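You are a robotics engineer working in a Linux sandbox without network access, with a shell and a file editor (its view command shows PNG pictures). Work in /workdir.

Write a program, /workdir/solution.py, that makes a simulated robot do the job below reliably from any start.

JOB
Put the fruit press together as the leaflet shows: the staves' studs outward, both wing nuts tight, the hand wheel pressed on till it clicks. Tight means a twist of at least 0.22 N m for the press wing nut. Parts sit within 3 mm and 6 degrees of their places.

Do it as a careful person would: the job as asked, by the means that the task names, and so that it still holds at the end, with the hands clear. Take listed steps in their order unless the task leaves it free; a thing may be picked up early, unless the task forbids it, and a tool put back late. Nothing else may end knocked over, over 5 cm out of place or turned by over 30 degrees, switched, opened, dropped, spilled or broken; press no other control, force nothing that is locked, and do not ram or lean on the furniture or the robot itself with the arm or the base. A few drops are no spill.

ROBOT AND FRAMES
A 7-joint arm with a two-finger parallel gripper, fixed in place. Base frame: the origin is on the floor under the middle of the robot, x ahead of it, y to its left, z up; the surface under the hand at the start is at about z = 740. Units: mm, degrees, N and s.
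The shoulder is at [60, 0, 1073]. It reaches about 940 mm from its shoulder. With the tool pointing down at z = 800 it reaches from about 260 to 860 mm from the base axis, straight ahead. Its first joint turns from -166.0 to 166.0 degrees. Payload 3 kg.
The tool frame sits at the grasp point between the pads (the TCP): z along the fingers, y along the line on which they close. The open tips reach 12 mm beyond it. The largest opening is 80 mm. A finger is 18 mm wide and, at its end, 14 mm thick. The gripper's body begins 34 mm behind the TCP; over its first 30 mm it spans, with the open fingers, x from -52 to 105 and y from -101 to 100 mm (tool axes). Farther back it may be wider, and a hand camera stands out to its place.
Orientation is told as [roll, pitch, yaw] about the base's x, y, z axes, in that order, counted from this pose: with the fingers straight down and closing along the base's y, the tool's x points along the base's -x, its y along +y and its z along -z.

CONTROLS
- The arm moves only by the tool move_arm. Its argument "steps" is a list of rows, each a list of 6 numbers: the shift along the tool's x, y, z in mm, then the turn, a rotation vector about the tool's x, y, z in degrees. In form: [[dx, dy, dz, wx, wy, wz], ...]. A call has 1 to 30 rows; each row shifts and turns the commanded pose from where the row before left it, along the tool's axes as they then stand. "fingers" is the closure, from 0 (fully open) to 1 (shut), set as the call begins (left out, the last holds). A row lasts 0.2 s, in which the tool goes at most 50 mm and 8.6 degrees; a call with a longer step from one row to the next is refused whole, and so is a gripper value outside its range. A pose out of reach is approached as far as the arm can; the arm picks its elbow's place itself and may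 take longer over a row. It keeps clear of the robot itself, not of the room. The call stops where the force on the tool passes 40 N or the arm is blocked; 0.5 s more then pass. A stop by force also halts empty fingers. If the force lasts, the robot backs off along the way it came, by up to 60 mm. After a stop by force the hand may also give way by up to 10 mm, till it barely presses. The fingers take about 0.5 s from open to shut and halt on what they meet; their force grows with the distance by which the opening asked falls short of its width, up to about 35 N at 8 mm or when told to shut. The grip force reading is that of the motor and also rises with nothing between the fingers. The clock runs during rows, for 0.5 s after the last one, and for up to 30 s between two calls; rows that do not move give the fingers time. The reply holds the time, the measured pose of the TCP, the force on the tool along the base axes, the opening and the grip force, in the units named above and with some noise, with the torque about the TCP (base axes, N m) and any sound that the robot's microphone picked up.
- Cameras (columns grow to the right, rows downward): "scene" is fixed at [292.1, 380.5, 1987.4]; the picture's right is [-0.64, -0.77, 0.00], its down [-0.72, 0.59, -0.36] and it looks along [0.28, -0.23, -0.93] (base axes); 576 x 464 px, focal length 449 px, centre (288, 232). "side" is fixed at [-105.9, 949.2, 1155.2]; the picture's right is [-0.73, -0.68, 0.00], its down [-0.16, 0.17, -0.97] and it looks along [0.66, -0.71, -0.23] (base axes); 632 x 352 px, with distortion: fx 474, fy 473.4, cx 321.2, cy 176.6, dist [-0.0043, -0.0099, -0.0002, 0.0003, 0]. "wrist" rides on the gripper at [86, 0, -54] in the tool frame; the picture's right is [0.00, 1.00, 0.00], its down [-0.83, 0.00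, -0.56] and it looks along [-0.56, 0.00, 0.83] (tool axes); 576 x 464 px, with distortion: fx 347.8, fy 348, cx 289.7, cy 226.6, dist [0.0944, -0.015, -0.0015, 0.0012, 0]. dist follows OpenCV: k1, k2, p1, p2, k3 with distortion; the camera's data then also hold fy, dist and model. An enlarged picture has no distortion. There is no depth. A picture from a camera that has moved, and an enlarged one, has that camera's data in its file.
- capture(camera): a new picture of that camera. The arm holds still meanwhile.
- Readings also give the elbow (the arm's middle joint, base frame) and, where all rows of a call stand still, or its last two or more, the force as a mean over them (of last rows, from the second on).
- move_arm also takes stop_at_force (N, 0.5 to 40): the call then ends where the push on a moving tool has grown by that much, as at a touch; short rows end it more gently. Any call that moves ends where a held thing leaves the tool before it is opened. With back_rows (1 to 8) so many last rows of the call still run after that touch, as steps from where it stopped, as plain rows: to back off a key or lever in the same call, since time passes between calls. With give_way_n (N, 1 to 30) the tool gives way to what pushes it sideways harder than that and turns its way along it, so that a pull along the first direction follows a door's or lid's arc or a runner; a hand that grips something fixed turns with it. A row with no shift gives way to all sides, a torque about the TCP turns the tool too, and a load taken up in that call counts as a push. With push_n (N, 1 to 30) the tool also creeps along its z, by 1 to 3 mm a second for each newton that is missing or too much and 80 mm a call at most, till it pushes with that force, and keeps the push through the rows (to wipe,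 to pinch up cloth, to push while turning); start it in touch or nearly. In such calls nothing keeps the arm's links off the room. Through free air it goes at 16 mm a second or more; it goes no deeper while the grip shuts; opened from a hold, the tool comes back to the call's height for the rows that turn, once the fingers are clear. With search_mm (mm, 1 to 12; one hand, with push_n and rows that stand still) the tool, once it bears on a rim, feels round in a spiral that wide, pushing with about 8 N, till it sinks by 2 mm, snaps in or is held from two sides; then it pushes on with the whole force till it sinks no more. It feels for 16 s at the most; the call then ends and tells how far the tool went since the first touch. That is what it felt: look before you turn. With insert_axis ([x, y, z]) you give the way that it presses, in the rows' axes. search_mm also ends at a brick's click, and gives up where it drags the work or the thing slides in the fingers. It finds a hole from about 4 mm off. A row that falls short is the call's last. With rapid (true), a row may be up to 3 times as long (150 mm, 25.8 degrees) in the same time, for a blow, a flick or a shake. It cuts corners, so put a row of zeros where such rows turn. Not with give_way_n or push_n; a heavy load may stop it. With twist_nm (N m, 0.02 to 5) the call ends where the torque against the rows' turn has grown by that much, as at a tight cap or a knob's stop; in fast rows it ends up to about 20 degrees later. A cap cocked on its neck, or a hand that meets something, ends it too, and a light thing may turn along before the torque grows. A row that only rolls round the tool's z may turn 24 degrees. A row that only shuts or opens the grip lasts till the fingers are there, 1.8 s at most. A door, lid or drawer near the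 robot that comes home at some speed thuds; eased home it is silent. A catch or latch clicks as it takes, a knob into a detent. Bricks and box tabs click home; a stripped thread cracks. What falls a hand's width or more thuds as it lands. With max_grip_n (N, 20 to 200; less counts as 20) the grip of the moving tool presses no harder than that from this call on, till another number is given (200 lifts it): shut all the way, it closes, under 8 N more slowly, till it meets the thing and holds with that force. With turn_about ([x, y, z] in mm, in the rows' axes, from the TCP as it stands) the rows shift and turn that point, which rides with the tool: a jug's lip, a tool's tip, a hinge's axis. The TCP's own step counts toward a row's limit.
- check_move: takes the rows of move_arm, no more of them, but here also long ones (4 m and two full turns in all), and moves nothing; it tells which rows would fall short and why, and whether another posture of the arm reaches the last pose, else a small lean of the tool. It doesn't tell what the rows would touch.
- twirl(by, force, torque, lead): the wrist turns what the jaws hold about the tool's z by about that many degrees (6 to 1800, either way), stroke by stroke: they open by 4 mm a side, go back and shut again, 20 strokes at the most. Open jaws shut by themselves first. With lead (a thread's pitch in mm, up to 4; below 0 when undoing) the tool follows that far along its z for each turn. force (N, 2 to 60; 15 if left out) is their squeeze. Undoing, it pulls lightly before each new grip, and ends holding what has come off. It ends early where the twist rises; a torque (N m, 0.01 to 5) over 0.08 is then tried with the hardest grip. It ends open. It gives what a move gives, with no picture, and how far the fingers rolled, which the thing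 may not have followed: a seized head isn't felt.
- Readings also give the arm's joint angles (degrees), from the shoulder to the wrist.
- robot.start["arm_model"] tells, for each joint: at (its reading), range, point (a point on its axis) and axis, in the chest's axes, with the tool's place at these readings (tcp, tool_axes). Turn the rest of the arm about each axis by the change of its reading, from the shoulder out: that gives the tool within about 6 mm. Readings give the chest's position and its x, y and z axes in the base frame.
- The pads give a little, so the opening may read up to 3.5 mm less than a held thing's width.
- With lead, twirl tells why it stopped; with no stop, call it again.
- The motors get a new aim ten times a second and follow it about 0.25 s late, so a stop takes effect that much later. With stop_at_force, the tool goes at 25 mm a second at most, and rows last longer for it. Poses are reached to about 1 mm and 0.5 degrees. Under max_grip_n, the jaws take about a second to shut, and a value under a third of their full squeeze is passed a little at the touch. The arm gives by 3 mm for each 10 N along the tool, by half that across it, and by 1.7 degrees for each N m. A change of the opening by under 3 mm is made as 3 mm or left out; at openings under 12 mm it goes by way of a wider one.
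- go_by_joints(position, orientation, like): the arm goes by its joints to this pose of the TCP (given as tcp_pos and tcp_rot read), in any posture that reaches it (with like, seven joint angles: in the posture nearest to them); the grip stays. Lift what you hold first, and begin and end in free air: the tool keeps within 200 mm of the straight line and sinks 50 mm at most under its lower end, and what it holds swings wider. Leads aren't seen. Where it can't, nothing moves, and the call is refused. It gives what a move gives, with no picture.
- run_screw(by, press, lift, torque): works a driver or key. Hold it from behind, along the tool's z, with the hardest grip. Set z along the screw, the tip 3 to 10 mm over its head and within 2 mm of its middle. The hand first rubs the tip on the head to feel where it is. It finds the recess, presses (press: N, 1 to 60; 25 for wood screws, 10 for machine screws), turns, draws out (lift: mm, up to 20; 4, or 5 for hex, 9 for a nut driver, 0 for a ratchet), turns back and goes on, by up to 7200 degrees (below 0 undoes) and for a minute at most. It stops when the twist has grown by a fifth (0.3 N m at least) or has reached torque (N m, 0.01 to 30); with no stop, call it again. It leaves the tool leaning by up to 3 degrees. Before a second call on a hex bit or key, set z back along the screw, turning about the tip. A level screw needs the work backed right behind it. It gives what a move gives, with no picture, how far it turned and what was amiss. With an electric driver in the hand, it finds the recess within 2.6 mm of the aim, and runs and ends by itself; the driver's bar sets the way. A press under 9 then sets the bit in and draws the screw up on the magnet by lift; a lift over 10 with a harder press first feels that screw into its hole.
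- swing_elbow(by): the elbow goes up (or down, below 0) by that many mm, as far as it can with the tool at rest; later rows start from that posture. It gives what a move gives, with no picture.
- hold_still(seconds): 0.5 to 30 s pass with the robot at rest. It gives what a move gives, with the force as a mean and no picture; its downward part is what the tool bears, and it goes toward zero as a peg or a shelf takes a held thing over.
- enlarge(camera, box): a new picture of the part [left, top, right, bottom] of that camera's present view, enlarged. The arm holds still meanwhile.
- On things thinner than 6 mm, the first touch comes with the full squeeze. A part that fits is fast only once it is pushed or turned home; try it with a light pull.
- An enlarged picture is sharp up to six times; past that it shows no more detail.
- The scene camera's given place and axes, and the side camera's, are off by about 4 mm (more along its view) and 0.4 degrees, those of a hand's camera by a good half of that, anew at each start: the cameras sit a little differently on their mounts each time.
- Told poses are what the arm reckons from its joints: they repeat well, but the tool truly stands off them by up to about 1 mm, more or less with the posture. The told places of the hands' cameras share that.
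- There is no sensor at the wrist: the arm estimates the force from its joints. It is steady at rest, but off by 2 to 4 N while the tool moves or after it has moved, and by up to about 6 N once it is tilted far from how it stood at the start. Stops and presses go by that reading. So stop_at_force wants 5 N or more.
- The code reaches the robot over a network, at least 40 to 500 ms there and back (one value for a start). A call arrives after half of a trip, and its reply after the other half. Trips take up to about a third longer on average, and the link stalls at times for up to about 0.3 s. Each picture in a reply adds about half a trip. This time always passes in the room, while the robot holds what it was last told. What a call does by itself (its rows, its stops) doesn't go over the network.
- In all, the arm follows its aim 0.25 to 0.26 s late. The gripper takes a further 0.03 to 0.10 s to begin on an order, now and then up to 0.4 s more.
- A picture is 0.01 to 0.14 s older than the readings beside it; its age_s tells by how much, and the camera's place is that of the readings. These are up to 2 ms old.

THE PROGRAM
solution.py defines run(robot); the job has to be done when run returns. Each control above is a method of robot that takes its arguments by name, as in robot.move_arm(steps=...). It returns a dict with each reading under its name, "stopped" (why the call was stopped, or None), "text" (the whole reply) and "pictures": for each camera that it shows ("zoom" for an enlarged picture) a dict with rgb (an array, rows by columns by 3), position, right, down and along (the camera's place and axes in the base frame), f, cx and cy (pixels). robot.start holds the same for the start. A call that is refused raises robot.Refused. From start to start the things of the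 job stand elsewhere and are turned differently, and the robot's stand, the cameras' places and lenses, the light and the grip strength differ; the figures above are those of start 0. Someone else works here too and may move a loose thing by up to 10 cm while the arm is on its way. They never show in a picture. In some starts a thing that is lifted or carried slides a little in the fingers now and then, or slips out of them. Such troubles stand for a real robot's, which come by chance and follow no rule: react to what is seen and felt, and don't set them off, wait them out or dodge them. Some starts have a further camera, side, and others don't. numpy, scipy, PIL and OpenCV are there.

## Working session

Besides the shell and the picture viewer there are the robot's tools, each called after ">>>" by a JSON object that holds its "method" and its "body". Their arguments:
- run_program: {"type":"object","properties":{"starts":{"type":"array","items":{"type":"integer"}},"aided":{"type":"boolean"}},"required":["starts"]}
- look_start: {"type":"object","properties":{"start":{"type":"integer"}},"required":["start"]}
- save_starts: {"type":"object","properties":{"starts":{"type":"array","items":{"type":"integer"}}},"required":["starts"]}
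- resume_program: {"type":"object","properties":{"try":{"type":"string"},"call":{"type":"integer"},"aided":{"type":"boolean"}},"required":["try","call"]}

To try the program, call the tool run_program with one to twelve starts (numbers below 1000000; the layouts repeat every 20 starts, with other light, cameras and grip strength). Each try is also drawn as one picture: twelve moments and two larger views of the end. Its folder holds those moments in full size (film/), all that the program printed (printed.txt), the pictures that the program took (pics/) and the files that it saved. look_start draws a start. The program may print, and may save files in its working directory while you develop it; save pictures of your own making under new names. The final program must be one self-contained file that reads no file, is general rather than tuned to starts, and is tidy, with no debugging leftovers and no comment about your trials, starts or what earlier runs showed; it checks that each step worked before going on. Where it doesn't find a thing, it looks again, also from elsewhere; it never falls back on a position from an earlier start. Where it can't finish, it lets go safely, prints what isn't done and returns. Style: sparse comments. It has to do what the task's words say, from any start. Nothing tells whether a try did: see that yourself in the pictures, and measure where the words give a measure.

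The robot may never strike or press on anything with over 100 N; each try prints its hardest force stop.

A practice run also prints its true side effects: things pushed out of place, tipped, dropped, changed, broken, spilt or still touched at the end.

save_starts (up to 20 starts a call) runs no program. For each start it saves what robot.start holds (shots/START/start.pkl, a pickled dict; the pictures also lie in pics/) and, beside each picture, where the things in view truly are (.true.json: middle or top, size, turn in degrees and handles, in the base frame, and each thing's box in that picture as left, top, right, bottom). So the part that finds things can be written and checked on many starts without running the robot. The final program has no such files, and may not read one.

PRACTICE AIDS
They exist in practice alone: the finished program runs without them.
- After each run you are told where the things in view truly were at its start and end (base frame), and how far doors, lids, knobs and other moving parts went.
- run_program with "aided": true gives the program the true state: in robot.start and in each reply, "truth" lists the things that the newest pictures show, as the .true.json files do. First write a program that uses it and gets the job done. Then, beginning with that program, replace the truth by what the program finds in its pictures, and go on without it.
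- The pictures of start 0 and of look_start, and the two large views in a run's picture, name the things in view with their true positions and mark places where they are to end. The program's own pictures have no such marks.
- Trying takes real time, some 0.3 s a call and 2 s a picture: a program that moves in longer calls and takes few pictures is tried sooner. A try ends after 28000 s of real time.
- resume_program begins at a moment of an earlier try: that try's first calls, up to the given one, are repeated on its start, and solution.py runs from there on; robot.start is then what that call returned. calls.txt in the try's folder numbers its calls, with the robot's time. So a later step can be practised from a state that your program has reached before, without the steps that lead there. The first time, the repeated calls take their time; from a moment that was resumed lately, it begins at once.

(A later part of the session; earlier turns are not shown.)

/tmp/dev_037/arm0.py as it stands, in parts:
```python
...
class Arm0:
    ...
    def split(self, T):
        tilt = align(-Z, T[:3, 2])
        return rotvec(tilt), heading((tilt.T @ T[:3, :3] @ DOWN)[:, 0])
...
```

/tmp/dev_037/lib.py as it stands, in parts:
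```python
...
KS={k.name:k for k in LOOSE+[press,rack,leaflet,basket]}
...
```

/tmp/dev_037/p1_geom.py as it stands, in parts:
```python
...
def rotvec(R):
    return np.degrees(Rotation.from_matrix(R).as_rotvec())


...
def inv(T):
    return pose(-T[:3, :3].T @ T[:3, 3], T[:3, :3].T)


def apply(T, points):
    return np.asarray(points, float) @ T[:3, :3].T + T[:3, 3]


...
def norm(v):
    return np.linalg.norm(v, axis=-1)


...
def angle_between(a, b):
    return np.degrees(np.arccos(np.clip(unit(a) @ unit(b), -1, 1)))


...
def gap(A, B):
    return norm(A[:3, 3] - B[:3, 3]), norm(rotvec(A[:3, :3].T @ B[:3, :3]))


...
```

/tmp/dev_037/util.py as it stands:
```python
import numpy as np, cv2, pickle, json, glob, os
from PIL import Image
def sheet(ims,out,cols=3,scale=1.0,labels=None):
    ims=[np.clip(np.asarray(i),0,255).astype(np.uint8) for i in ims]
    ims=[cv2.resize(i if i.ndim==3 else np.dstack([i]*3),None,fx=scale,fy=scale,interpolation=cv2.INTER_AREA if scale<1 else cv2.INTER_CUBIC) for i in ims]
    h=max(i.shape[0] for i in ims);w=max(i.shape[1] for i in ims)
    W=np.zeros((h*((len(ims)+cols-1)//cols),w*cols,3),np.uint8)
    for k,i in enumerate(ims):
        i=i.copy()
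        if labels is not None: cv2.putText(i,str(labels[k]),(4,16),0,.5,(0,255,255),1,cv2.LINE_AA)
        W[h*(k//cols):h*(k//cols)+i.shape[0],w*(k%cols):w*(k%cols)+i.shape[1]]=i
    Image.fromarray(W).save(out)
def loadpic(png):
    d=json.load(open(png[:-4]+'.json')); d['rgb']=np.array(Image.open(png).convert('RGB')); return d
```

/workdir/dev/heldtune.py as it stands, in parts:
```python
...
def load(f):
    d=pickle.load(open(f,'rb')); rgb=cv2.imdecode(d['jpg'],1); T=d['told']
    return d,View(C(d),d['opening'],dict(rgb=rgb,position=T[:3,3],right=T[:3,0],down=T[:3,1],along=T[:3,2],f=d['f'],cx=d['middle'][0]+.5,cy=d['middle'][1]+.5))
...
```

```bash
cd /workdir && cat > /tmp/t.py <<'E'
exec(open('/workdir/dev/lib.py').read())
D=pickle.load(open('/tmp/held0.pkl','rb'))+pickle.load(open('/tmp/held1.pkl','rb'))
def err(d,T):
    sh=KS[d['kind']].shape; e=apply(T,sh.centre)-d['truth']['centre']; return e,angle_between(T[:3,2],Z)-d['truth']['tilt']
def dev(d,T):
    x=inv(d['tool'])@T@inv(d['before'])@d['tool']; return x[:3,3],rotvec(x[:3,:3])
def cur(d):
    n=len(KS[d['kind']].rolls); return int(np.argmax([q+0.04*(i<n) for i,(q,T) in enumerate(d['res'])]))
k=0
for d in sorted(D,key=lambda d:(d['kind'],d['opening']>20,d['f'])):
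    n=len(KS[d['kind']].rolls); i=cur(d); e0,t0=err(d,d['res'][0][1]); e,t=err(d,d['res'][i][1])
    if (i>=n and gap(d['res'][i][1],d['res'][0][1])[1]>1.5) or norm(e)>3.5 or abs(t)>2.5:
        k+=1
        print(d['f'].split('/')[-2][4:],d['f'].split('held')[-1][:-4],d['kind'][:5],'%.0f'%d['opening'],'F'*d['final'],i,' '.join('%.0f'%(100*q) for q,T in d['res']),'| first %.1f %.1f | chosen %.1f %.1f'%(norm(e0),t0,norm(e),t),'dev',*[np.round(v).astype(int) for v in dev(d,d['res'][i][1])])
print(k,len(D))
E
python3 /tmp/t.py | tr -s ' '
```

```text
start11 438 hoop 8 F 1 39 54 43 40 50 40 | first 0.8 0.2 | chosen 2.5 1.4 dev [0 0 1] [0 2 0]
start5 951 hoop 8 F 2 48 52 52 27 42 44 | first 1.9 0.2 | chosen 2.5 3.4 dev [-2 0 3] [ 0 -3 0]
start15 525 sleev 20 F 0 74 76 74 58 76 76 | first 403.9 0.4 | chosen 403.9 0.4 dev [0 0 0] [0 0 0]
start17 107 sleev 20 2 52 53 56 41 47 55 | first 3.4 -178.0 | chosen 2.5 -178.4 dev [-3 0 3] [0 0 0]
start17 518 sleev 20 F 0 78 77 67 67 77 78 | first 0.4 -179.7 | chosen 0.4 -179.7 dev [-1 0 0] [0 0 0]
start17 537 sleev 20 F 0 78 79 65 62 79 78 | first 279.0 -179.5 | chosen 279.0 -179.5 dev [-1 0 0] [0 0 0]
start18 448 sleev 20 F 0 72 73 68 51 73 72 | first 442.7 0.3 | chosen 442.7 0.3 dev [-1 -1 1] [0 0 0]
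start5 1009 sleev 20 4 78 80 77 60 82 78 | first 513.9 0.7 | chosen 513.7 1.2 dev [0 0 2] [ 0 -1 1]
start2 110 sleev 21 F 0 68 69 57 55 69 67 | first 492.4 0.6 | chosen 492.4 0.6 dev [-1 0 1] [-1 0 0]
start3 163 sleev 21 F 0 79 83 82 66 83 83 | first 494.5 0.2 | chosen 494.5 0.2 dev [0 0 1] [0 0 0]
start11 459 sleev 21 F 0 70 72 61 58 72 70 | first 406.7 0.6 | chosen 406.7 0.6 dev [0 0 0] [0 0 0]
start12 496 sleev 21 F 1 65 76 56 48 76 76 | first 495.1 0.3 | chosen 494.9 1.1 dev [-1 -1 1] [0 1 0]
start13 588 sleev 21 F 0 58 57 53 40 57 58 | first 494.7 0.2 | chosen 494.7 0.2 dev [-1 0 0] [0 0 0]
start13 86 sleev 21 0 70 71 70 61 70 72 | first 392.2 0.6 | chosen 392.2 0.6 dev [-1 0 0] [0 0 0]
start14 42 sleev 21 0 69 71 63 54 71 71 | first 947.8 0.8 | chosen 947.8 0.8 dev [0 0 0] [0 0 0]
start15 436 sleev 22 0 79 79 79 60 79 79 | first 325.9 0.4 | chosen 325.9 0.4 dev [-1 0 1] [0 0 0]
start16 412 sleev 21 F 0 59 58 46 44 60 56 | first 493.8 0.8 | chosen 493.8 0.8 dev [-1 0 1] [-1 0 0]
start17 59 sleev 22 0 55 57 55 39 57 57 | first 531.6 1.5 | chosen 531.6 1.5 dev [0 0 0] [0 0 0]
start18 64 sleev 21 0 81 84 61 49 82 84 | first 318.2 0.2 | chosen 318.2 0.2 dev [ 0 -1 0] [0 0 0]
start19 442 sleev 21 F 0 70 71 70 54 71 71 | first 494.0 0.2 | chosen 494.0 0.2 dev [0 0 1] [0 0 0]
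start10 43 sleev 22 0 80 80 69 61 80 80 | first 852.5 0.6 | chosen 852.5 0.6 dev [-1 0 0] [0 0 0]
start11 627 sleev 21 F 0 79 83 81 65 82 83 | first 406.8 0.5 | chosen 406.8 0.5 dev [0 0 1] [0 0 0]
start16 564 sleev 21 F 0 58 60 46 44 61 57 | first 494.1 0.7 | chosen 494.1 0.7 dev [-1 0 0] [-1 0 0]
start3 520 sleev 21 F 0 79 79 79 64 79 79 | first 493.2 0.9 | chosen 493.2 0.9 dev [-1 0 1] [-1 0 0]
start3 57 sleev 22 0 80 82 66 57 82 82 | first 394.2 0.3 | chosen 394.2 0.3 dev [-1 0 1] [0 0 0]
start5 1025 sleev 21 F 0 56 55 52 40 54 46 | first 278.2 0.5 | chosen 278.2 0.5 dev [0 0 1] [0 0 0]
start5 64 sleev 22 0 70 70 66 51 69 70 | first 303.7 0.7 | chosen 303.7 0.7 dev [1 0 1] [0 0 0]
start5 986 sleev 21 F 0 74 76 64 60 77 76 | first 306.9 -89.7 | chosen 306.9 -89.7 dev [0 0 0] [0 0 0]
start7 433 sleev 21 F 0 65 65 50 49 67 66 | first 495.7 0.5 | chosen 495.7 0.5 dev [-1 0 1] [0 0 0]
start9 795 sleev 22 F 2 50 50 56 46 54 54 | first 495.9 1.4 | chosen 494.3 0.8 dev [-2 -1 1] [0 1 0]
start2 54 stave 8 F 0 86 84 82 74 67 86 | first 280.1 -85.7 | chosen 280.1 -85.7 dev [-1 0 0] [0 0 1]
start2 92 stave 9 F 0 82 82 77 67 68 81 | first 321.2 -85.7 | chosen 321.2 -85.7 dev [0 0 0] [0 0 1]
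start3 137 stave 8 F 0 87 87 78 71 78 78 | first 317.2 -85.6 | chosen 317.2 -85.6 dev [0 0 0] [0 0 0]
start3 144 stave 8 F 1 73 87 72 65 86 72 | first 0.6 -3.3 | chosen 0.8 -0.3 dev [ 0 0 -1] [0 3 0]
start3 94 stave 8 F 0 83 84 76 65 73 81 | first 275.9 -85.5 | chosen 275.9 -85.5 dev [0 0 0] [-1 0 0]
start11 119 stave 8 F 5 67 75 62 54 72 76 | first 344.5 -89.8 | chosen 345.4 -89.2 dev [ 2 0 -1] [0 1 0]
start11 139 stave 9 0 52 52 47 42 49 54 | first 614.7 -85.8 | chosen 614.7 -85.8 dev [0 0 0] [0 0 0]
start11 154 stave 8 F 0 74 75 67 63 73 68 | first 607.6 -85.9 | chosen 607.6 -85.9 dev [ 0 0 -1] [1 0 0]
start11 191 stave 8 F 0 79 80 76 70 66 77 | first 220.4 -97.6 | chosen 220.4 -97.6 dev [0 0 0] [0 0 0]
start11 228 stave 8 F 0 82 84 79 77 70 82 | first 448.6 -83.8 | chosen 448.6 -83.8 dev [1 0 0] [0 0 0]
start11 281 stave 8 F 0 51 55 52 50 46 52 | first 345.8 -83.8 | chosen 345.8 -83.8 dev [1 0 0] [0 0 0]
start11 366 stave 8 F 0 63 64 55 46 53 57 | first 55.2 0.3 | chosen 55.2 0.3 dev [ 0 0 -1] [1 0 0]
start11 420 stave 8 F 0 64 64 57 52 53 58 | first 90.2 0.6 | chosen 90.2 0.6 dev [0 0 0] [0 0 0]
start12 129 stave 8 F 0 77 76 66 56 65 74 | first 347.9 -85.6 | chosen 347.9 -85.6 dev [ 0 -1 0] [ 1 0 -1]
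start12 179 stave 8 F 0 36 36 18 18 21 17 | first 290.3 -89.4 | chosen 290.3 -89.4 dev [ 0 -1 -1] [ 0 0 -1]
start12 211 stave 9 F 0 65 67 59 35 65 40 | first 256.5 -89.4 | chosen 256.5 -89.4 dev [ 0 -1 0] [ 1 0 -1]
start12 268 stave 8 F 0 83 84 75 65 71 81 | first 269.1 -89.7 | chosen 269.1 -89.7 dev [ 0 -1 0] [ 0 0 -1]
start12 324 stave 8 F 0 33 33 33 32 22 32 | first 217.8 -89.4 | chosen 217.8 -89.4 dev [0 0 0] [ 1 0 -1]
start12 362 stave 8 F 0 53 52 47 43 43 49 | first 230.7 -89.7 | chosen 230.7 -89.7 dev [-1 0 0] [ 0 0 -1]
start12 400 stave 8 F 0 86 87 85 69 80 87 | first 188.8 -89.6 | chosen 188.8 -89.6 dev [ 0 -1 1] [ 0 0 -1]
start12 439 stave 8 F 2 53 56 58 42 51 58 | first 54.4 0.4 | chosen 52.1 0.9 dev [-1 -1 4] [ 1 1 -1]
start13 254 stave 8 F 0 79 79 75 67 68 82 | first 685.7 -85.9 | chosen 685.7 -85.9 dev [0 0 0] [0 0 0]
start13 271 stave 8 F 0 75 75 64 36 68 54 | first 646.2 -85.6 | chosen 646.2 -85.6 dev [0 0 0] [0 0 0]
start13 308 stave 8 F 0 53 52 49 51 43 51 | first 344.8 -93.7 | chosen 344.8 -93.7 dev [0 0 0] [0 0 0]
start13 407 stave 8 F 0 83 83 80 65 65 81 | first 324.9 -94.0 | chosen 324.9 -94.0 dev [0 0 0] [0 0 0]
start13 503 stave 8 F 0 86 87 77 71 80 78 | first 89.8 0.1 | chosen 89.8 0.1 dev [ 0 0 -1] [0 0 0]
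start13 550 stave 8 F 0 67 67 62 51 54 64 | first 52.9 0.7 | chosen 52.9 0.7 dev [1 0 0] [1 0 0]
start14 171 stave 8 F 0 81 81 72 64 71 77 | first 445.3 -85.7 | chosen 445.3 -85.7 dev [2 0 0] [ 0 0 -1]
start14 207 stave 9 F 0 71 71 64 54 63 70 | first 480.7 -85.6 | chosen 480.7 -85.6 dev [ 0 0 -1] [ 1 0 -1]
start14 242 stave 8 F 0 56 57 44 38 52 51 | first 306.6 -85.8 | chosen 306.6 -85.8 dev [1 0 0] [ 0 0 -1]
start14 295 stave 9 F 0 43 44 29 30 40 39 | first 487.1 -85.2 | chosen 487.1 -85.2 dev [0 0 0] [ 0 0 -1]
start14 332 stave 8 F 0 70 73 63 54 66 74 | first 376.2 -85.6 | chosen 376.2 -85.6 dev [1 0 0] [ 0 0 -1]
start14 382 stave 8 F 5 41 43 44 42 40 53 | first 374.1 0.6 | chosen 370.0 6.0 dev [-1 0 1] [ 0 -6 -1]
start14 481 stave 8 F 0 60 61 57 55 50 58 | first 125.7 -17.5 | chosen 125.7 -17.5 dev [0 0 0] [ 0 0 -1]
start14 525 stave 8 F 0 76 78 77 61 78 78 | first 422.9 0.2 | chosen 422.9 0.2 dev [0 0 1] [0 0 0]
start14 541 stave 9 F 0 56 58 55 54 47 51 | first 115.1 0.4 | chosen 115.1 0.4 dev [0 0 0] [ 0 0 -1]
start14 553 stave 9 F 5 64 64 60 64 63 69 | first 0.4 0.3 | chosen 5.0 6.2 dev [0 0 2] [ 0 -6 0]
start14 600 stave 9 F 0 75 74 64 54 68 75 | first 55.2 0.6 | chosen 55.2 0.6 dev [ 1 0 -1] [ 0 0 -1]
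start15 136 stave 8 F 0 54 56 47 37 49 50 | first 332.8 -85.7 | chosen 332.8 -85.7 dev [ 0 0 -1] [0 0 0]
start15 216 stave 8 F 0 61 60 49 41 52 52 | first 188.9 -94.6 | chosen 188.9 -94.6 dev [ 0 0 -1] [0 0 0]
start15 293 stave 8 F 0 85 84 79 67 67 84 | first 345.6 -85.1 | chosen 345.6 -85.1 dev [ 0 0 -1] [0 0 0]
start15 335 stave 8 F 1 68 73 56 52 63 72 | first 451.7 -85.1 | chosen 451.3 -84.5 dev [1 0 0] [1 1 0]
start15 372 stave 9 F 0 53 54 51 27 51 28 | first 524.3 -85.6 | chosen 524.3 -85.6 dev [ 0 0 -1] [0 0 0]
start15 407 stave 8 F 0 86 86 73 70 76 75 | first 393.0 -89.8 | chosen 393.0 -89.8 dev [ 0 0 -1] [0 0 0]
start15 484 stave 8 F 0 65 66 61 54 57 65 | first 87.7 0.7 | chosen 87.7 0.7 dev [0 0 0] [0 0 0]
start16 158 stave 8 F 0 81 81 74 65 69 77 | first 309.4 -86.0 | chosen 309.4 -86.0 dev [0 0 0] [0 0 0]
start16 193 stave 8 F 0 83 82 79 68 73 79 | first 394.6 -86.6 | chosen 394.6 -86.6 dev [-1 0 0] [0 0 1]
start16 247 stave 8 F 0 84 84 78 77 74 80 | first 124.0 0.5 | chosen 124.0 0.5 dev [0 0 0] [0 0 1]
start16 300 stave 8 F 0 83 82 81 67 62 80 | first 373.7 -86.6 | chosen 373.7 -86.6 dev [-1 0 0] [0 0 1]
start16 340 stave 8 F 0 82 82 72 62 70 76 | first 295.4 -86.3 | chosen 295.4 -86.3 dev [0 0 0] [1 0 1]
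start16 373 stave 8 F 0 54 54 41 38 46 46 | first 87.1 0.4 | chosen 87.1 0.4 dev [0 0 0] [0 0 1]
start16 86 stave 8 F 0 85 84 71 59 75 84 | first 325.2 -77.9 | chosen 325.2 -77.9 dev [ 1 0 -1] [0 0 0]
start18 153 stave 9 F 0 62 63 55 30 63 35 | first 394.1 -86.7 | chosen 394.1 -86.7 dev [-1 -1 -1] [ 0 0 -1]
start18 186 stave 8 F 2 54 54 58 46 53 55 | first 305.1 -85.7 | chosen 303.7 -83.3 dev [-1 -1 5] [ 0 2 -1]
start18 220 stave 8 F 0 55 57 55 52 50 56 | first 623.4 -89.8 | chosen 623.4 -89.8 dev [0 0 0] [ 0 0 -1]
start18 290 stave 8 F 2 81 84 85 77 82 82 | first 121.7 0.3 | chosen 120.7 0.1 dev [0 0 5] [ 0 0 -1]
start18 375 stave 8 F 0 80 80 67 55 68 78 | first 86.7 0.6 | chosen 86.7 0.6 dev [ 0 -1 0] [ 0 0 -1]
start18 409 stave 8 F 0 64 64 53 50 52 61 | first 52.8 0.7 | chosen 52.8 0.7 dev [-1 -1 -1] [ 0 0 -1]
start19 187 stave 8 F 0 56 57 57 44 54 57 | first 464.4 0.2 | chosen 464.4 0.2 dev [0 0 1] [0 0 0]
start19 205 stave 8 F 0 38 38 32 23 31 37 | first 301.9 -87.5 | chosen 301.9 -87.5 dev [0 0 0] [0 0 0]
start19 233 stave 8 F 0 72 72 61 34 68 47 | first 206.1 -85.4 | chosen 206.1 -85.4 dev [0 0 0] [0 0 0]
start19 275 stave 8 F 0 78 79 73 65 70 76 | first 354.4 -78.7 | chosen 354.4 -78.7 dev [0 0 0] [0 0 0]
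start19 313 stave 8 F 0 87 86 81 77 77 84 | first 178.2 -85.8 | chosen 178.2 -85.8 dev [1 0 0] [0 0 0]
start19 349 stave 8 F 0 76 76 69 62 62 72 | first 146.4 -85.4 | chosen 146.4 -85.4 dev [0 0 0] [0 0 0]
start19 401 stave 9 F 0 47 47 41 30 41 45 | first 53.4 0.3 | chosen 53.4 0.3 dev [0 0 0] [0 0 0]
start10 208 stave 8 F 0 56 58 48 40 49 48 | first 319.7 -85.3 | chosen 319.7 -85.3 dev [-1 0 -1] [0 0 0]
start10 226 stave 9 0 53 54 34 22 48 37 | first 669.7 -85.7 | chosen 669.7 -85.7 dev [-1 0 -1] [0 0 0]
start10 241 stave 8 F 0 70 72 61 55 57 65 | first 314.1 -85.4 | chosen 314.1 -85.4 dev [-1 0 -1] [0 0 0]
start10 298 stave 8 F 5 59 59 57 56 49 69 | first 299.2 -85.5 | chosen 294.4 -77.6 dev [0 0 2] [ 0 -8 0]
start10 305 stave 8 F 1 50 55 53 51 52 54 | first 4.5 -5.3 | chosen 3.7 -5.2 dev [ 0 0 -1] [0 1 0]
start10 311 stave 8 F 5 53 55 55 52 54 59 | first 4.0 -5.5 | chosen 9.0 -0.5 dev [-1 0 1] [ 0 -6 0]
start10 314 stave 8 F 4 40 53 56 48 59 38 | first 339.0 0.2 | chosen 342.2 9.3 dev [1 0 2] [0 9 0]
start10 386 stave 8 F 1 60 69 54 49 61 62 | first 355.2 0.6 | chosen 355.6 1.8 dev [-1 0 -1] [ 0 -2 0]
start10 436 stave 9 F 1 56 64 50 45 56 55 | first 379.7 0.4 | chosen 379.3 1.1 dev [-2 0 -1] [ 0 -1 0]
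start10 456 stave 14 F 0 20 19 19 18 18 20 | first 379.9 0.3 | chosen 379.9 0.3 dev [0 0 0] [0 0 0]
start10 474 stave 9 F 5 64 68 56 47 62 69 | first 378.7 0.2 | chosen 378.4 0.7 dev [-1 0 0] [ 0 -1 0]
start10 582 stave 8 F 0 64 68 53 49 61 59 | first 378.8 0.1 | chosen 378.8 0.1 dev [-1 0 -1] [0 0 0]
start10 600 stave 9 F 1 62 68 50 46 61 57 | first 380.5 0.2 | chosen 380.1 1.3 dev [-1 0 -1] [ 0 -1 0]
start10 618 stave 8 F 0 64 67 58 49 60 58 | first 380.6 0.4 | chosen 380.6 0.4 dev [-1 0 -1] [0 0 0]
start10 636 stave 8 F 0 67 67 57 48 60 60 | first 380.0 0.2 | chosen 380.0 0.2 dev [-1 0 -1] [0 0 0]
start10 654 stave 8 F 0 65 68 58 49 61 59 | first 379.3 0.1 | chosen 379.3 0.1 dev [-1 0 -1] [0 0 0]
start11 150 stave 8 F 5 64 70 52 51 69 70 | first 345.2 -89.1 | chosen 346.3 -88.9 dev [ 2 0 -1] [1 1 0]
start11 203 stave 8 F 0 81 82 77 64 74 81 | first 441.8 -85.8 | chosen 441.8 -85.8 dev [1 0 0] [0 0 0]
start11 238 stave 8 F 0 82 82 78 68 64 83 | first 655.6 -85.5 | chosen 655.6 -85.5 dev [0 0 0] [1 0 0]
start11 339 stave 8 F 0 78 78 76 68 66 76 | first 183.2 -97.7 | chosen 183.2 -97.7 dev [0 0 0] [ 0 0 -1]
start11 374 stave 8 F 0 56 57 56 52 50 55 | first 345.8 -83.7 | chosen 345.8 -83.7 dev [1 0 0] [0 0 0]
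start11 450 stave 8 F 0 79 78 78 70 70 79 | first 450.6 -83.9 | chosen 450.6 -83.9 dev [1 0 0] [ 0 0 -1]
start11 483 stave 8 F 0 58 60 57 51 50 59 | first 88.0 0.1 | chosen 88.0 0.1 dev [0 0 0] [ 0 0 -1]
start11 540 stave 8 F 0 65 65 59 48 57 63 | first 89.6 0.5 | chosen 89.6 0.5 dev [0 0 0] [1 0 0]
start16 114 stave 8 F 0 85 85 74 63 77 84 | first 326.8 -77.1 | chosen 326.8 -77.1 dev [0 0 0] [0 0 0]
start16 151 stave 8 F 0 64 64 56 52 54 61 | first 385.9 -86.5 | chosen 385.9 -86.5 dev [0 0 0] [0 0 0]
start16 185 stave 9 F 0 41 41 37 38 33 40 | first 88.6 0.3 | chosen 88.6 0.3 dev [-1 0 0] [0 0 0]
start16 221 stave 8 F 0 82 81 76 64 67 77 | first 392.6 -86.6 | chosen 392.6 -86.6 dev [-1 0 -1] [0 0 0]
start16 270 stave 8 F 0 76 77 70 63 68 75 | first 120.6 0.3 | chosen 120.6 0.3 dev [0 0 0] [0 0 0]
start16 322 stave 8 F 0 78 79 77 73 69 79 | first 374.6 -86.6 | chosen 374.6 -86.6 dev [0 0 0] [0 0 0]
start16 375 stave 8 F 0 83 83 73 63 74 78 | first 294.2 -86.8 | chosen 294.2 -86.8 dev [ 0 0 -1] [0 0 1]
start16 431 stave 8 F 0 84 84 82 65 81 84 | first 356.0 0.1 | chosen 356.0 0.1 dev [-1 0 0] [-1 0 0]
start16 510 stave 8 F 1 75 80 77 62 72 79 | first 355.8 0.7 | chosen 355.4 1.3 dev [0 0 0] [ 1 -1 1]
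start16 524 stave 9 F 0 65 65 59 52 58 64 | first 51.1 0.4 | chosen 51.1 0.4 dev [ 0 0 -1] [0 0 0]
start3 115 stave 8 F 0 84 84 74 66 71 84 | first 438.1 -87.9 | chosen 438.1 -87.9 dev [0 0 0] [0 0 0]
start3 150 stave 8 F 0 66 65 62 52 62 68 | first 277.4 -85.4 | chosen 277.4 -85.4 dev [ 0 0 -1] [0 0 0]
start3 217 stave 8 F 0 77 80 69 56 77 81 | first 359.0 0.7 | chosen 359.0 0.7 dev [-1 0 0] [-1 0 0]
start3 232 stave 8 F 0 57 59 54 47 52 55 | first 251.3 -85.8 | chosen 251.3 -85.8 dev [0 0 0] [-1 0 0]
start3 267 stave 8 F 0 84 83 79 68 71 79 | first 255.9 -85.4 | chosen 255.9 -85.4 dev [0 0 0] [0 0 0]
start3 319 stave 9 5 68 80 78 49 70 80 | first 283.2 83.0 | chosen 282.9 86.0 dev [-1 0 2] [ 0 -3 0]
start3 350 stave 9 F 0 73 73 61 51 64 74 | first 373.7 -87.3 | chosen 373.7 -87.3 dev [0 0 0] [1 0 0]
start3 371 stave 9 5 66 69 57 57 64 72 | first 1.0 0.1 | chosen 1.0 4.1 dev [1 0 0] [ 0 -4 0]
start3 422 stave 8 F 0 67 67 65 52 63 65 | first 422.9 -88.5 | chosen 422.9 -88.5 dev [0 0 0] [-1 0 0]
start3 479 stave 9 F 0 71 71 67 50 62 71 | first 53.8 0.5 | chosen 53.8 0.5 dev [0 0 0] [0 0 0]
start5 157 stave 8 F 0 82 82 71 60 70 77 | first 610.1 -85.7 | chosen 610.1 -85.7 dev [1 0 0] [ 0 0 -1]
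start5 195 stave 8 F 0 77 77 68 58 60 76 | first 343.8 -85.6 | chosen 343.8 -85.6 dev [ 0 0 -1] [ 0 0 -1]
start5 262 stave 8 F 0 72 72 73 57 73 73 | first 362.2 0.5 | chosen 362.2 0.5 dev [0 0 1] [ 0 0 -1]
start5 276 stave 8 F 0 49 50 39 35 41 40 | first 310.7 -85.7 | chosen 310.7 -85.7 dev [1 0 0] [-1 0 -1]
start5 350 stave 9 F 0 84 84 78 71 62 83 | first 245.8 -89.7 | chosen 245.8 -89.7 dev [1 0 0] [ 0 0 -1]
start5 444 stave 9 5 77 80 79 60 72 81 | first 369.2 0.0 | chosen 369.4 1.0 dev [1 0 0] [ 0 -1 0]
start5 459 stave 8 F 0 72 74 59 51 65 73 | first 121.9 0.4 | chosen 121.9 0.4 dev [ 1 0 -1] [ 0 0 -1]
start5 520 stave 9 F 0 86 86 81 72 74 84 | first 221.2 -89.7 | chosen 221.2 -89.7 dev [1 0 0] [ 0 0 -1]
start5 635 stave 8 F 0 81 82 73 67 72 81 | first 89.8 0.3 | chosen 89.8 0.3 dev [0 0 0] [ 0 0 -1]
< truncated lines 149-157 >
...4 | first 468.5 -85.9 | chosen 468.5 -85.9 dev [0 0 0] [ 0 0 -1]
start9 207 stave 8 F 0 78 79 73 62 65 71 | first 633.7 -85.5 | chosen 633.7 -85.5 dev [0 0 0] [ 0 0 -1]
start9 261 stave 8 F 0 78 78 74 61 78 78 | first 623.9 0.6 | chosen 623.9 0.6 dev [ 0 -1 -1] [ 0 0 -1]
start9 276 stave 8 F 0 81 80 69 64 71 80 | first 590.3 -85.8 | chosen 590.3 -85.8 dev [ 1 -1 -1] [ 1 0 -1]
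start9 329 stave 9 1 62 66 62 45 58 57 | first 624.6 0.2 | chosen 624.3 0.4 dev [-1 0 1] [ 0 0 -1]
start9 386 stave 8 F 0 77 77 77 61 76 74 | first 622.9 0.4 | chosen 622.9 0.4 dev [0 0 1] [ 0 0 -1]
start9 401 stave 8 F 0 45 44 35 31 36 34 | first 658.7 -85.5 | chosen 658.7 -85.5 dev [0 0 0] [ 0 0 -1]
start9 485 stave 8 F 0 73 73 73 56 72 73 | first 583.3 0.5 | chosen 583.3 0.5 dev [ 0 -1 0] [ 0 0 -1]
start9 538 stave 8 F 0 76 78 71 69 61 74 | first 271.5 -81.9 | chosen 271.5 -81.9 dev [0 0 0] [ 0 0 -1]
start9 602 stave 8 F 0 78 78 75 61 72 78 | first 538.4 0.2 | chosen 538.4 0.2 dev [ 0 -1 -1] [ 1 0 -1]
start9 704 stave 8 F 0 80 81 65 57 70 80 | first 336.4 -89.3 | chosen 336.4 -89.3 dev [ 1 -1 -1] [ 1 0 -1]
start9 746 stave 8 F 0 58 58 49 39 46 50 | first 53.5 0.3 | chosen 53.5 0.3 dev [ 0 0 -1] [ 0 0 -1]
start2 77 stave 35 0 61 61 60 39 61 61 | first 180.1 -85.6 | chosen 180.1 -85.6 dev [-1 0 1] [0 0 0]
start3 56 stave 35 0 68 69 66 50 69 67 | first 415.2 -85.6 | chosen 415.2 -85.6 dev [-2 0 3] [0 0 0]
start11 250 stave 35 0 69 67 69 52 69 66 | first 305.0 5.9 | chosen 305.0 5.9 dev [-1 0 1] [0 0 0]
start11 301 stave 35 5 67 80 53 38 53 80 | first 337.1 0.1 | chosen 337.0 0.6 dev [ 1 0 -1] [ 0 -1 0]
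start11 335 stave 35 0 58 57 49 19 56 56 | first 432.1 4.0 | chosen 432.1 4.0 dev [1 0 1] [0 0 1]
start11 36 stave 35 1 51 58 34 25 51 41 | first 835.3 4.4 | chosen 835.8 6.3 dev [-1 0 0] [0 2 0]
start11 387 stave 35 2 77 82 82 43 82 82 | first 389.1 90.2 | chosen 389.9 90.6 dev [0 0 2] [0 0 0]
start11 83 stave 35 0 62 61 31 32 32 61 | first 202.4 -89.5 | chosen 202.4 -89.5 dev [1 0 1] [1 0 0]
start12 114 stave 35 2 34 46 49 40 23 18 | first 248.5 -85.2 | chosen 248.5 -84.7 dev [-3 0 3] [-1 1 0]
start12 148 stave 35 1 46 68 67 37 68 68 | first 437.2 -3.9 | chosen 437.7 -6.4 dev [-1 0 1] [ 1 -3 0]
start12 197 stave 35 0 62 62 63 35 61 63 | first 169.8 -89.1 | chosen 169.8 -89.1 dev [-1 0 0] [1 0 0]
start12 309 stave 35 2 30 40 43 39 41 41 | first 641.9 -85.5 | chosen 640.6 -84.1 dev [-5 0 1] [-1 1 0]
start12 36 stave 34 2 24 37 39 37 38 28 | first 644.5 -89.5 | chosen 645.5 -84.5 dev [-5 0 1] [0 5 0]
start12 385 stave 35 0 49 49 46 38 50 44 | first 194.8 -89.9 | chosen 194.8 -89.9 dev [-1 0 1] [1 0 0]
start12 424 stave 35 0 57 57 33 36 57 50 | first 281.2 0.3 | chosen 281.2 0.3 dev [-1 -1 0] [1 0 0]
start13 115 stave 35 4 79 83 83 42 83 83 | first 806.3 -81.8 | chosen 806.2 -81.1 dev [0 0 0] [ 0 -1 0]
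start13 219 stave 35 5 65 76 75 44 64 76 | first 693.1 -93.5 | chosen 692.9 -93.4 dev [-1 0 1] [ 0 0 -1]
start13 356 stave 35 0 73 77 50 52 58 77 | first 500.0 -79.8 | chosen 500.0 -79.8 dev [-2 0 0] [0 0 0]
start13 36 stave 35 0 66 67 68 18 67 69 | first 798.4 4.2 | chosen 798.4 4.2 dev [-1 0 0] [0 0 0]
start13 391 stave 35 5 63 71 73 48 38 73 | first 193.3 -93.6 | chosen 192.9 -93.8 dev [-1 0 2] [ 0 -1 0]
start13 428 stave 35 0 69 70 42 41 42 69 | first 569.7 -81.7 | chosen 569.7 -81.7 dev [-1 0 -1] [0 0 0]
start13 522 stave 36 0 17 17 18 16 17 15 | first 351.3 0.2 | chosen 351.3 0.2 dev [0 0 0] [0 0 0]
start13 62 stave 35 0 74 75 74 34 74 75 | first 377.7 7.8 | chosen 377.7 7.8 dev [0 0 0] [0 0 0]
start14 155 stave 35 5 59 65 66 35 55 72 | first 2.2 -0.6 | chosen 1.6 1.3 dev [ 1 0 -1] [ 0 -3 0]
start14 227 stave 35 0 60 60 59 45 60 58 | first 213.2 -85.6 | chosen 213.2 -85.6 dev [0 0 0] [0 0 0]
start14 263 stave 35 4 68 79 68 37 80 69 | first 200.0 3.7 | chosen 200.3 4.8 dev [-3 0 2] [1 1 0]
start14 585 stave 35 0 68 70 70 36 70 71 | first 354.3 0.7 | chosen 354.3 0.7 dev [-1 0 0] [1 0 0]
start14 85 stave 35 0 74 78 44 43 42 77 | first 467.2 -93.3 | chosen 467.2 -93.3 dev [1 0 1] [0 0 0]
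start15 122 stave 35 0 44 44 34 31 44 41 | first 423.0 -91.8 | chosen 423.0 -91.8 dev [-1 0 1] [0 0 0]
start15 175 stave 35 0 60 62 62 39 62 61 | first 178.9 -91.4 | chosen 178.9 -91.4 dev [-1 0 0] [0 0 0]
start15 261 stave 35 0 25 25 21 16 25 24 | first 342.5 0.7 | chosen 342.5 0.7 dev [0 0 1] [0 0 0]
start15 279 stave 35 0 44 46 25 24 20 18 | first 510.2 -85.7 | chosen 510.2 -85.7 dev [1 0 2] [0 0 0]
start15 356 stave 35 0 67 66 49 40 65 63 | first 373.0 -89.9 | chosen 373.0 -89.9 dev [-1 0 0] [0 0 0]
start15 66 stave 35 0 47 31 35 39 29 49 | first 685.1 -94.8 | chosen 685.1 -94.8 dev [0 0 1] [0 0 0]
start16 142 stave 35 0 64 64 63 47 64 63 | first 210.1 -85.5 | chosen 210.1 -85.5 dev [-2 0 0] [-1 0 1]
start16 178 stave 35 0 69 70 67 48 70 67 | first 211.2 -86.7 | chosen 211.2 -86.7 dev [-2 0 0] [ 0 0 -1]
start16 216 stave 35 0 73 75 76 65 76 75 | first 469.8 89.8 | chosen 469.8 89.8 dev [-1 0 1] [0 0 0]
start16 268 stave 35 0 71 72 67 12 72 71 | first 225.2 12.0 | chosen 225.2 12.0 dev [-1 0 1] [0 0 0]
start16 325 stave 35 0 72 73 73 43 73 65 | first 210.1 -85.9 | chosen 210.1 -85.9 dev [0 0 0] [-1 0 1]
start16 49 stave 35 1 53 60 60 3 60 60 | first 596.8 4.1 | chosen 596.9 4.7 dev [-1 0 1] [0 1 0]
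start18 108 stave 35 2 48 61 78 40 37 77 | first 362.9 -79.7 | chosen 363.6 -79.8 dev [-3 -1 3] [0 0 0]
start18 172 stave 35 0 60 61 41 33 40 61 | first 205.7 -85.6 | chosen 205.7 -85.6 dev [-3 0 0] [1 0 0]
start18 276 stave 35 0 65 64 59 41 66 56 | first 490.7 -86.1 | chosen 490.7 -86.1 dev [-1 0 0] [0 0 1]
start18 311 stave 35 3 43 56 76 78 49 72 | first 466.8 -85.7 | chosen 467.8 -85.7 dev [-6 -1 4] [0 0 0]
start18 345 stave 35 4 45 65 44 34 68 52 | first 452.6 9.8 | chosen 453.2 13.2 dev [-2 0 -1] [1 3 0]
start18 394 stave 35 2 54 57 73 48 73 62 | first 342.8 0.8 | chosen 343.4 4.1 dev [ 0 -1 2] [ 0 -4 0]
start18 80 stave 35 1 56 67 65 26 67 64 | first 733.0 10.3 | chosen 732.8 8.6 dev [-2 0 0] [0 2 1]
start19 118 stave 34 0 61 63 30 34 21 63 | first 298.9 -85.8 | chosen 298.9 -85.8 dev [0 0 1] [0 0 0]
start19 144 stave 35 0 54 54 54 37 55 52 | first 369.4 -78.5 | chosen 369.4 -78.5 dev [0 0 0] [0 0 0]
start19 369 stave 35 4 37 54 42 23 54 54 | first 259.9 89.8 | chosen 260.6 90.7 dev [-1 0 1] [0 1 1]
start19 49 stave 35 0 61 61 39 31 30 61 | first 724.9 -89.6 | chosen 724.9 -89.6 dev [0 0 2] [0 0 0]
start19 65 stave 35 4 18 29 33 30 34 30 | first 559.5 -87.9 | chosen 554.7 -86.5 dev [0 0 4] [ 0 -3 0]
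start10 256 stave 35 0 27 27 26 6 24 27 | first 346.1 89.9 | chosen 346.1 89.9 dev [0 0 0] [0 0 1]
start10 368 stave 35 0 70 70 56 53 71 60 | first 280.8 -85.9 | chosen 280.8 -85.9 dev [-2 0 1] [0 0 0]
start10 546 stave 35 0 62 61 63 20 63 62 | first 456.7 87.3 | chosen 456.7 87.3 dev [-2 0 0] [0 0 0]
start10 87 stave 35 0 71 70 68 54 71 69 | first 725.2 -85.7 | chosen 725.2 -85.7 dev [-2 0 1] [0 0 0]
start11 105 stave 35 0 62 61 34 35 32 62 | first 202.8 -89.9 | chosen 202.8 -89.9 dev [1 0 1] [0 0 0]
start11 223 stave 35 0 73 76 46 45 40 76 | first 261.5 -97.9 | chosen 261.5 -97.9 dev [1 0 1] [0 0 0]
start11 324 stave 35 0 62 65 63 42 65 63 | first 380.8 0.4 | chosen 380.8 0.4 dev [0 0 1] [0 0 0]
start11 39 stave 35 0 60 60 54 44 59 58 | first 584.0 -85.3 | chosen 584.0 -85.3 dev [0 0 0] [0 0 1]
start11 395 stave 35 0 68 68 66 54 67 68 | first 305.6 6.3 | chosen 305.6 6.3 dev [-1 0 2] [0 0 0]
start11 411 stave 35 1 53 67 62 53 58 40 | first 1.9 -1.0 | chosen 3.6 1.7 dev [0 0 1] [0 3 0]
start11 469 stave 35 1 63 77 43 37 30 66 | first 307.4 0.8 | chosen 307.3 1.0 dev [ 2 0 -1] [ 0 -1 0]
start11 58 stave 35 4 55 61 37 26 62 46 | first 712.4 0.1 | chosen 712.9 2.3 dev [-2 0 0] [ 1 2 -1]
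start16 135 stave 35 0 68 67 67 45 69 66 | first 211.2 -86.6 | chosen 211.2 -86.6 dev [-2 0 0] [-1 0 0]
start16 206 stave 35 0 73 72 67 47 73 66 | first 212.4 -86.5 | chosen 212.4 -86.5 dev [-2 0 0] [0 0 0]
start16 239 stave 35 1 70 78 77 76 78 78 | first 469.7 89.6 | chosen 469.8 90.3 dev [-1 0 2] [ 0 -1 0]
start16 290 stave 35 4 61 73 58 29 73 59 | first 225.8 11.9 | chosen 226.4 13.0 dev [-3 0 2] [ 0 -1 0]
start16 345 stave 35 1 37 43 32 25 42 42 | first 201.3 2.3 | chosen 201.6 0.8 dev [-2 0 0] [0 2 0]
start16 48 stave 35 0 87 87 87 29 87 87 | first 597.0 4.3 | chosen 597.0 4.3 dev [0 0 1] [0 0 1]
start3 135 stave 35 0 74 74 70 48 73 56 | first 415.8 -85.3 | chosen 415.8 -85.3 dev [-2 0 1] [ 0 0 -1]
start3 168 stave 35 4 59 78 58 36 78 58 | first 365.6 90.2 | chosen 367.3 92.8 dev [-3 0 0] [0 3 0]
start3 287 stave 35 0 62 62 52 49 63 57 | first 412.5 -85.8 | chosen 412.5 -85.8 dev [-3 0 -1] [0 0 0]
start3 35 stave 35 2 73 83 83 44 83 83 | first 796.2 3.2 | chosen 795.1 3.8 dev [-2 0 3] [ 0 -1 -1]
start3 408 stave 35 5 73 82 40 48 64 83 | first 296.0 -88.2 | chosen 296.0 -88.1 dev [0 0 1] [ 0 0 -1]
start3 447 stave 35 2 55 56 60 59 60 55 | first 5.7 0.7 | chosen 6.0 -0.4 dev [-3 0 4] [0 1 1]
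start5 105 stave 35 0 49 48 52 30 49 51 | first 989.4 -0.3 | chosen 989.4 -0.3 dev [0 0 1] [0 0 0]
start5 229 stave 35 2 68 69 74 41 69 63 | first 701.9 -93.3 | chosen 701.9 -93.1 dev [1 0 2] [ 1 -1 0]
start5 311 stave 35 5 62 67 67 40 63 69 | first 1.3 0.1 | chosen 1.1 3.2 dev [1 0 0] [ 1 -5 -1]
start5 35 stave 35 4 73 74 73 43 79 72 | first 636.6 -0.0 | chosen 636.4 -0.4 dev [-1 0 1] [1 0 0]
start5 369 stave 35 0 76 77 69 40 77 70 | first 601.5 -89.4 | chosen 601.5 -89.4 dev [-1 0 0] [0 0 1]
start5 484 stave 35 4 63 64 61 23 68 62 | first 457.5 90.1 | chosen 458.5 90.9 dev [-1 0 0] [0 1 0]
start5 551 stave 35 0 68 69 70 43 67 66 | first 358.6 -0.4 | chosen 358.6 -0.4 dev [-1 0 1] [0 0 0]
start5 620 stave 35 1 64 73 37 47 41 73 | first 606.0 0.1 | chosen 606.1 0.6 dev [ 0 -1 1] [ 0 -1 0]
start5 917 stave 35 5 58 60 61 36 59 63 | first 3.6 -0.1 | chosen 3.3 0.9 dev [0 0 1] [ 1 -2 0]
start7 129 stave 35 0 60 60 59 44 60 59 | first 204.4 -84.4 | chosen 204.4 -84.4 dev [-2 0 0] [1 0 0]
start7 166 stave 35 0 74 74 53 41 73 54 | first 622.3 89.6 | chosen 622.3 89.6 dev [0 0 1] [0 0 0]
start7 254 stave 35 1 53 76 75 60 76 76 | first 278.5 -0.9 | chosen 278.6 0.9 dev [-1 0 1] [ 0 -2 0]
start7 270 stave 35 5 39 42 40 34 35 45 | first 1.7 -0.3 | chosen 0.7 3.0 dev [0 0 1] [ 0 -4 0]
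start7 306 stave 35 0 65 66 42 25 66 60 | first 247.3 -0.7 | chosen 247.3 -0.7 dev [-1 0 0] [1 0 0]
start7 360 stave 35 0 68 68 67 29 68 67 | first 321.2 89.8 | chosen 321.2 89.8 dev [0 0 0] [ 0 0 -1]
start7 38 stave 35 4 61 71 70 46 71 70 | first 403.9 -86.8 | chosen 403.8 -86.2 dev [-1 0 0] [ 0 -1 0]
start9 153 stave 35 1 57 63 60 19 61 28 | first 737.8 2.6 | chosen 737.8 2.9 dev [-1 0 1] [1 0 0]
start9 226 stave 35 0 64 60 59 42 63 61 | first 672.6 -87.6 | chosen 672.6 -87.6 dev [-1 0 0] [0 0 0]
start9 37 stave 35 0 70 71 70 43 70 70 | first 642.6 0.3 | chosen 642.6 0.3 dev [-1 -1 1] [1 0 0]
start9 523 stave 35 0 57 59 51 50 50 58 | first 195.2 -89.4 | chosen 195.2 -89.4 dev [0 0 0] [0 0 0]
start9 567 stave 35 0 69 72 71 38 72 69 | first 192.5 -81.6 | chosen 192.5 -81.6 dev [0 0 0] [1 0 0]
start9 673 stave 35 4 37 48 47 17 49 32 | first 1.9 -1.1 | chosen 2.2 0.5 dev [0 0 0] [0 2 1]
start9 690 stave 35 1 58 68 41 36 34 67 | first 237.3 -89.6 | chosen 237.0 -89.1 dev [ 0 -1 2] [ 1 -1 0]
start2 243 wing 43 F 0 78 44 45 78 78 73 79 78 | first 354.5 -89.6 | chosen 354.5 -89.6 dev [0 0 0] [ 0 0 -1]
start3 285 wing 43 F 0 79 45 45 79 78 73 80 79 | first 411.7 -89.7 | chosen 411.7 -89.7 dev [0 0 0] [0 0 0]
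start11 538 wing 43 F 0 73 41 41 72 72 63 73 72 | first 431.8 -89.5 | chosen 431.8 -89.5 dev [1 0 0] [0 0 0]
start11 696 wing 43 F 0 61 35 41 61 59 10 60 60 | first 224.8 0.3 | chosen 224.8 0.3 dev [0 0 0] [0 0 0]
start13 650 wing 42 7 65 50 45 68 68 3 63 70 | first 0.9 -0.8 | chosen 1.6 -2.6 dev [0 0 1] [ 0 -2 0]
start13 668 wing 43 F 0 75 45 43 76 75 68 75 75 | first 464.3 -89.8 | chosen 464.3 -89.8 dev [0 0 0] [0 0 0]
start13 834 wing 42 F 0 67 40 45 68 68 12 67 68 | first 223.2 0.9 | chosen 223.2 0.9 dev [0 0 0] [0 0 0]
start15 606 wing 42 F 0 75 42 44 76 74 64 75 74 | first 428.3 -89.6 | chosen 428.3 -89.6 dev [0 0 0] [-1 0 0]
start15 761 wing 42 F 0 73 46 40 73 71 57 73 72 | first 225.5 1.0 | chosen 225.5 1.0 dev [1 0 0] [1 0 0]
start16 697 wing 42 F 0 65 37 39 66 65 12 66 64 | first 224.5 0.1 | chosen 224.5 0.1 dev [0 0 0] [0 0 0]
start17 580 wing 43 0 68 32 34 67 67 49 67 67 | first 119.7 -68.2 | chosen 119.7 -68.2 dev [0 0 0] [ 1 0 -1]
start17 598 wing 43 F 0 79 42 45 79 79 72 79 79 | first 403.5 -89.9 | chosen 403.5 -89.9 dev [0 0 0] [0 0 0]
start17 750 wing 43 F 0 72 39 46 72 70 11 72 70 | first 225.7 1.1 | chosen 225.7 1.1 dev [ 0 0 -1] [-1 0 1]
start18 542 wing 43 F 0 74 40 44 74 70 34 71 70 | first 343.1 -89.6 | chosen 343.1 -89.6 dev [ 0 -1 0] [0 0 1]
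start18 680 wing 42 6 57 44 40 65 63 48 66 54 | first 328.3 90.2 | chosen 328.6 85.5 dev [-1 -1 1] [1 5 0]
start18 715 wing 43 F 0 66 38 42 66 65 6 66 65 | first 225.4 1.0 | chosen 225.4 1.0 dev [ 0 -1 0] [1 0 0]
start19 526 wing 42 F 0 71 41 40 72 70 62 72 70 | first 463.6 -89.7 | chosen 463.6 -89.7 dev [1 0 0] [0 0 0]
start19 657 wing 43 4 55 42 46 59 60 1 54 59 | first 1.1 -0.7 | chosen 2.2 -2.6 dev [-1 0 0] [ 0 -2 0]
start19 681 wing 43 F 0 70 42 42 70 69 65 70 69 | first 224.9 0.5 | chosen 224.9 0.5 dev [0 0 1] [0 0 0]
start11 741 wing 43 F 0 73 41 44 73 73 64 72 73 | first 431.9 -89.8 | chosen 431.9 -89.8 dev [1 0 0] [0 0 0]
start11 895 wing 42 F 0 60 36 43 60 61 9 61 61 | first 226.8 0.6 | chosen 226.8 0.6 dev [0 0 0] [-1 0 0]
start16 1055 wing 42 7 58 49 41 65 64 51 63 65 | first 2.3 -2.2 | chosen 1.4 0.2 dev [-2 0 0] [ 0 -2 -1]
start16 1142 wing 42 F 0 66 39 40 66 64 13 66 65 | first 227.9 0.2 | chosen 227.9 0.2 dev [0 0 0] [0 0 0]
start3 600 wing 43 0 54 46 39 55 57 17 55 55 | first 139.8 -68.0 | chosen 139.8 -68.0 dev [-1 0 -1] [0 0 0]
start3 624 wing 43 F 0 78 43 44 79 78 77 78 78 | first 411.7 -89.7 | chosen 411.7 -89.7 dev [0 0 0] [0 0 0]
start5 1084 wing 43 F 0 69 40 41 68 69 48 67 69 | first 273.6 -89.4 | chosen 273.6 -89.4 dev [0 0 0] [0 0 0]
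start5 1252 wing 43 F 0 61 33 39 61 61 7 60 60 | first 227.5 0.5 | chosen 227.5 0.5 dev [0 0 0] [0 0 0]
start7 536 wing 43 0 59 43 36 59 59 7 58 59 | first 138.6 -68.3 | chosen 138.6 -68.3 dev [0 0 0] [-1 0 1]
start7 554 wing 43 F 0 74 40 42 75 73 66 75 74 | first 432.3 -89.1 | chosen 432.3 -89.1 dev [0 0 0] [-1 0 1]
start7 707 wing 43 F 0 59 29 34 59 58 7 58 58 | first 226.2 0.6 | chosen 226.2 0.6 dev [0 0 0] [0 0 0]
start9 1062 wing 42 F 0 70 42 39 72 70 9 71 70 | first 226.6 1.6 | chosen 226.6 1.6 dev [ 0 -1 0] [1 0 0]
start9 890 wing 42 7 57 45 42 61 60 2 57 62 | first 159.8 -67.9 | chosen 159.9 -69.2 dev [-1 -1 0] [ 0 -1 1]
start9 908 wing 42 F 0 74 41 42 75 73 7 74 74 | first 403.5 -89.3 | chosen 403.5 -89.3 dev [ 0 -1 0] [1 0 0]
start16 463 yoke 9 F 5 56 52 61 29 28 61 | first 1.1 -1.8 | chosen 1.3 -0.2 dev [0 0 0] [ 0 -2 0]
start16 751 yoke 9 F 1 63 68 60 62 68 63 | first 1.5 0.6 | chosen 2.3 2.5 dev [ 1 0 -3] [0 2 0]
302 544
```

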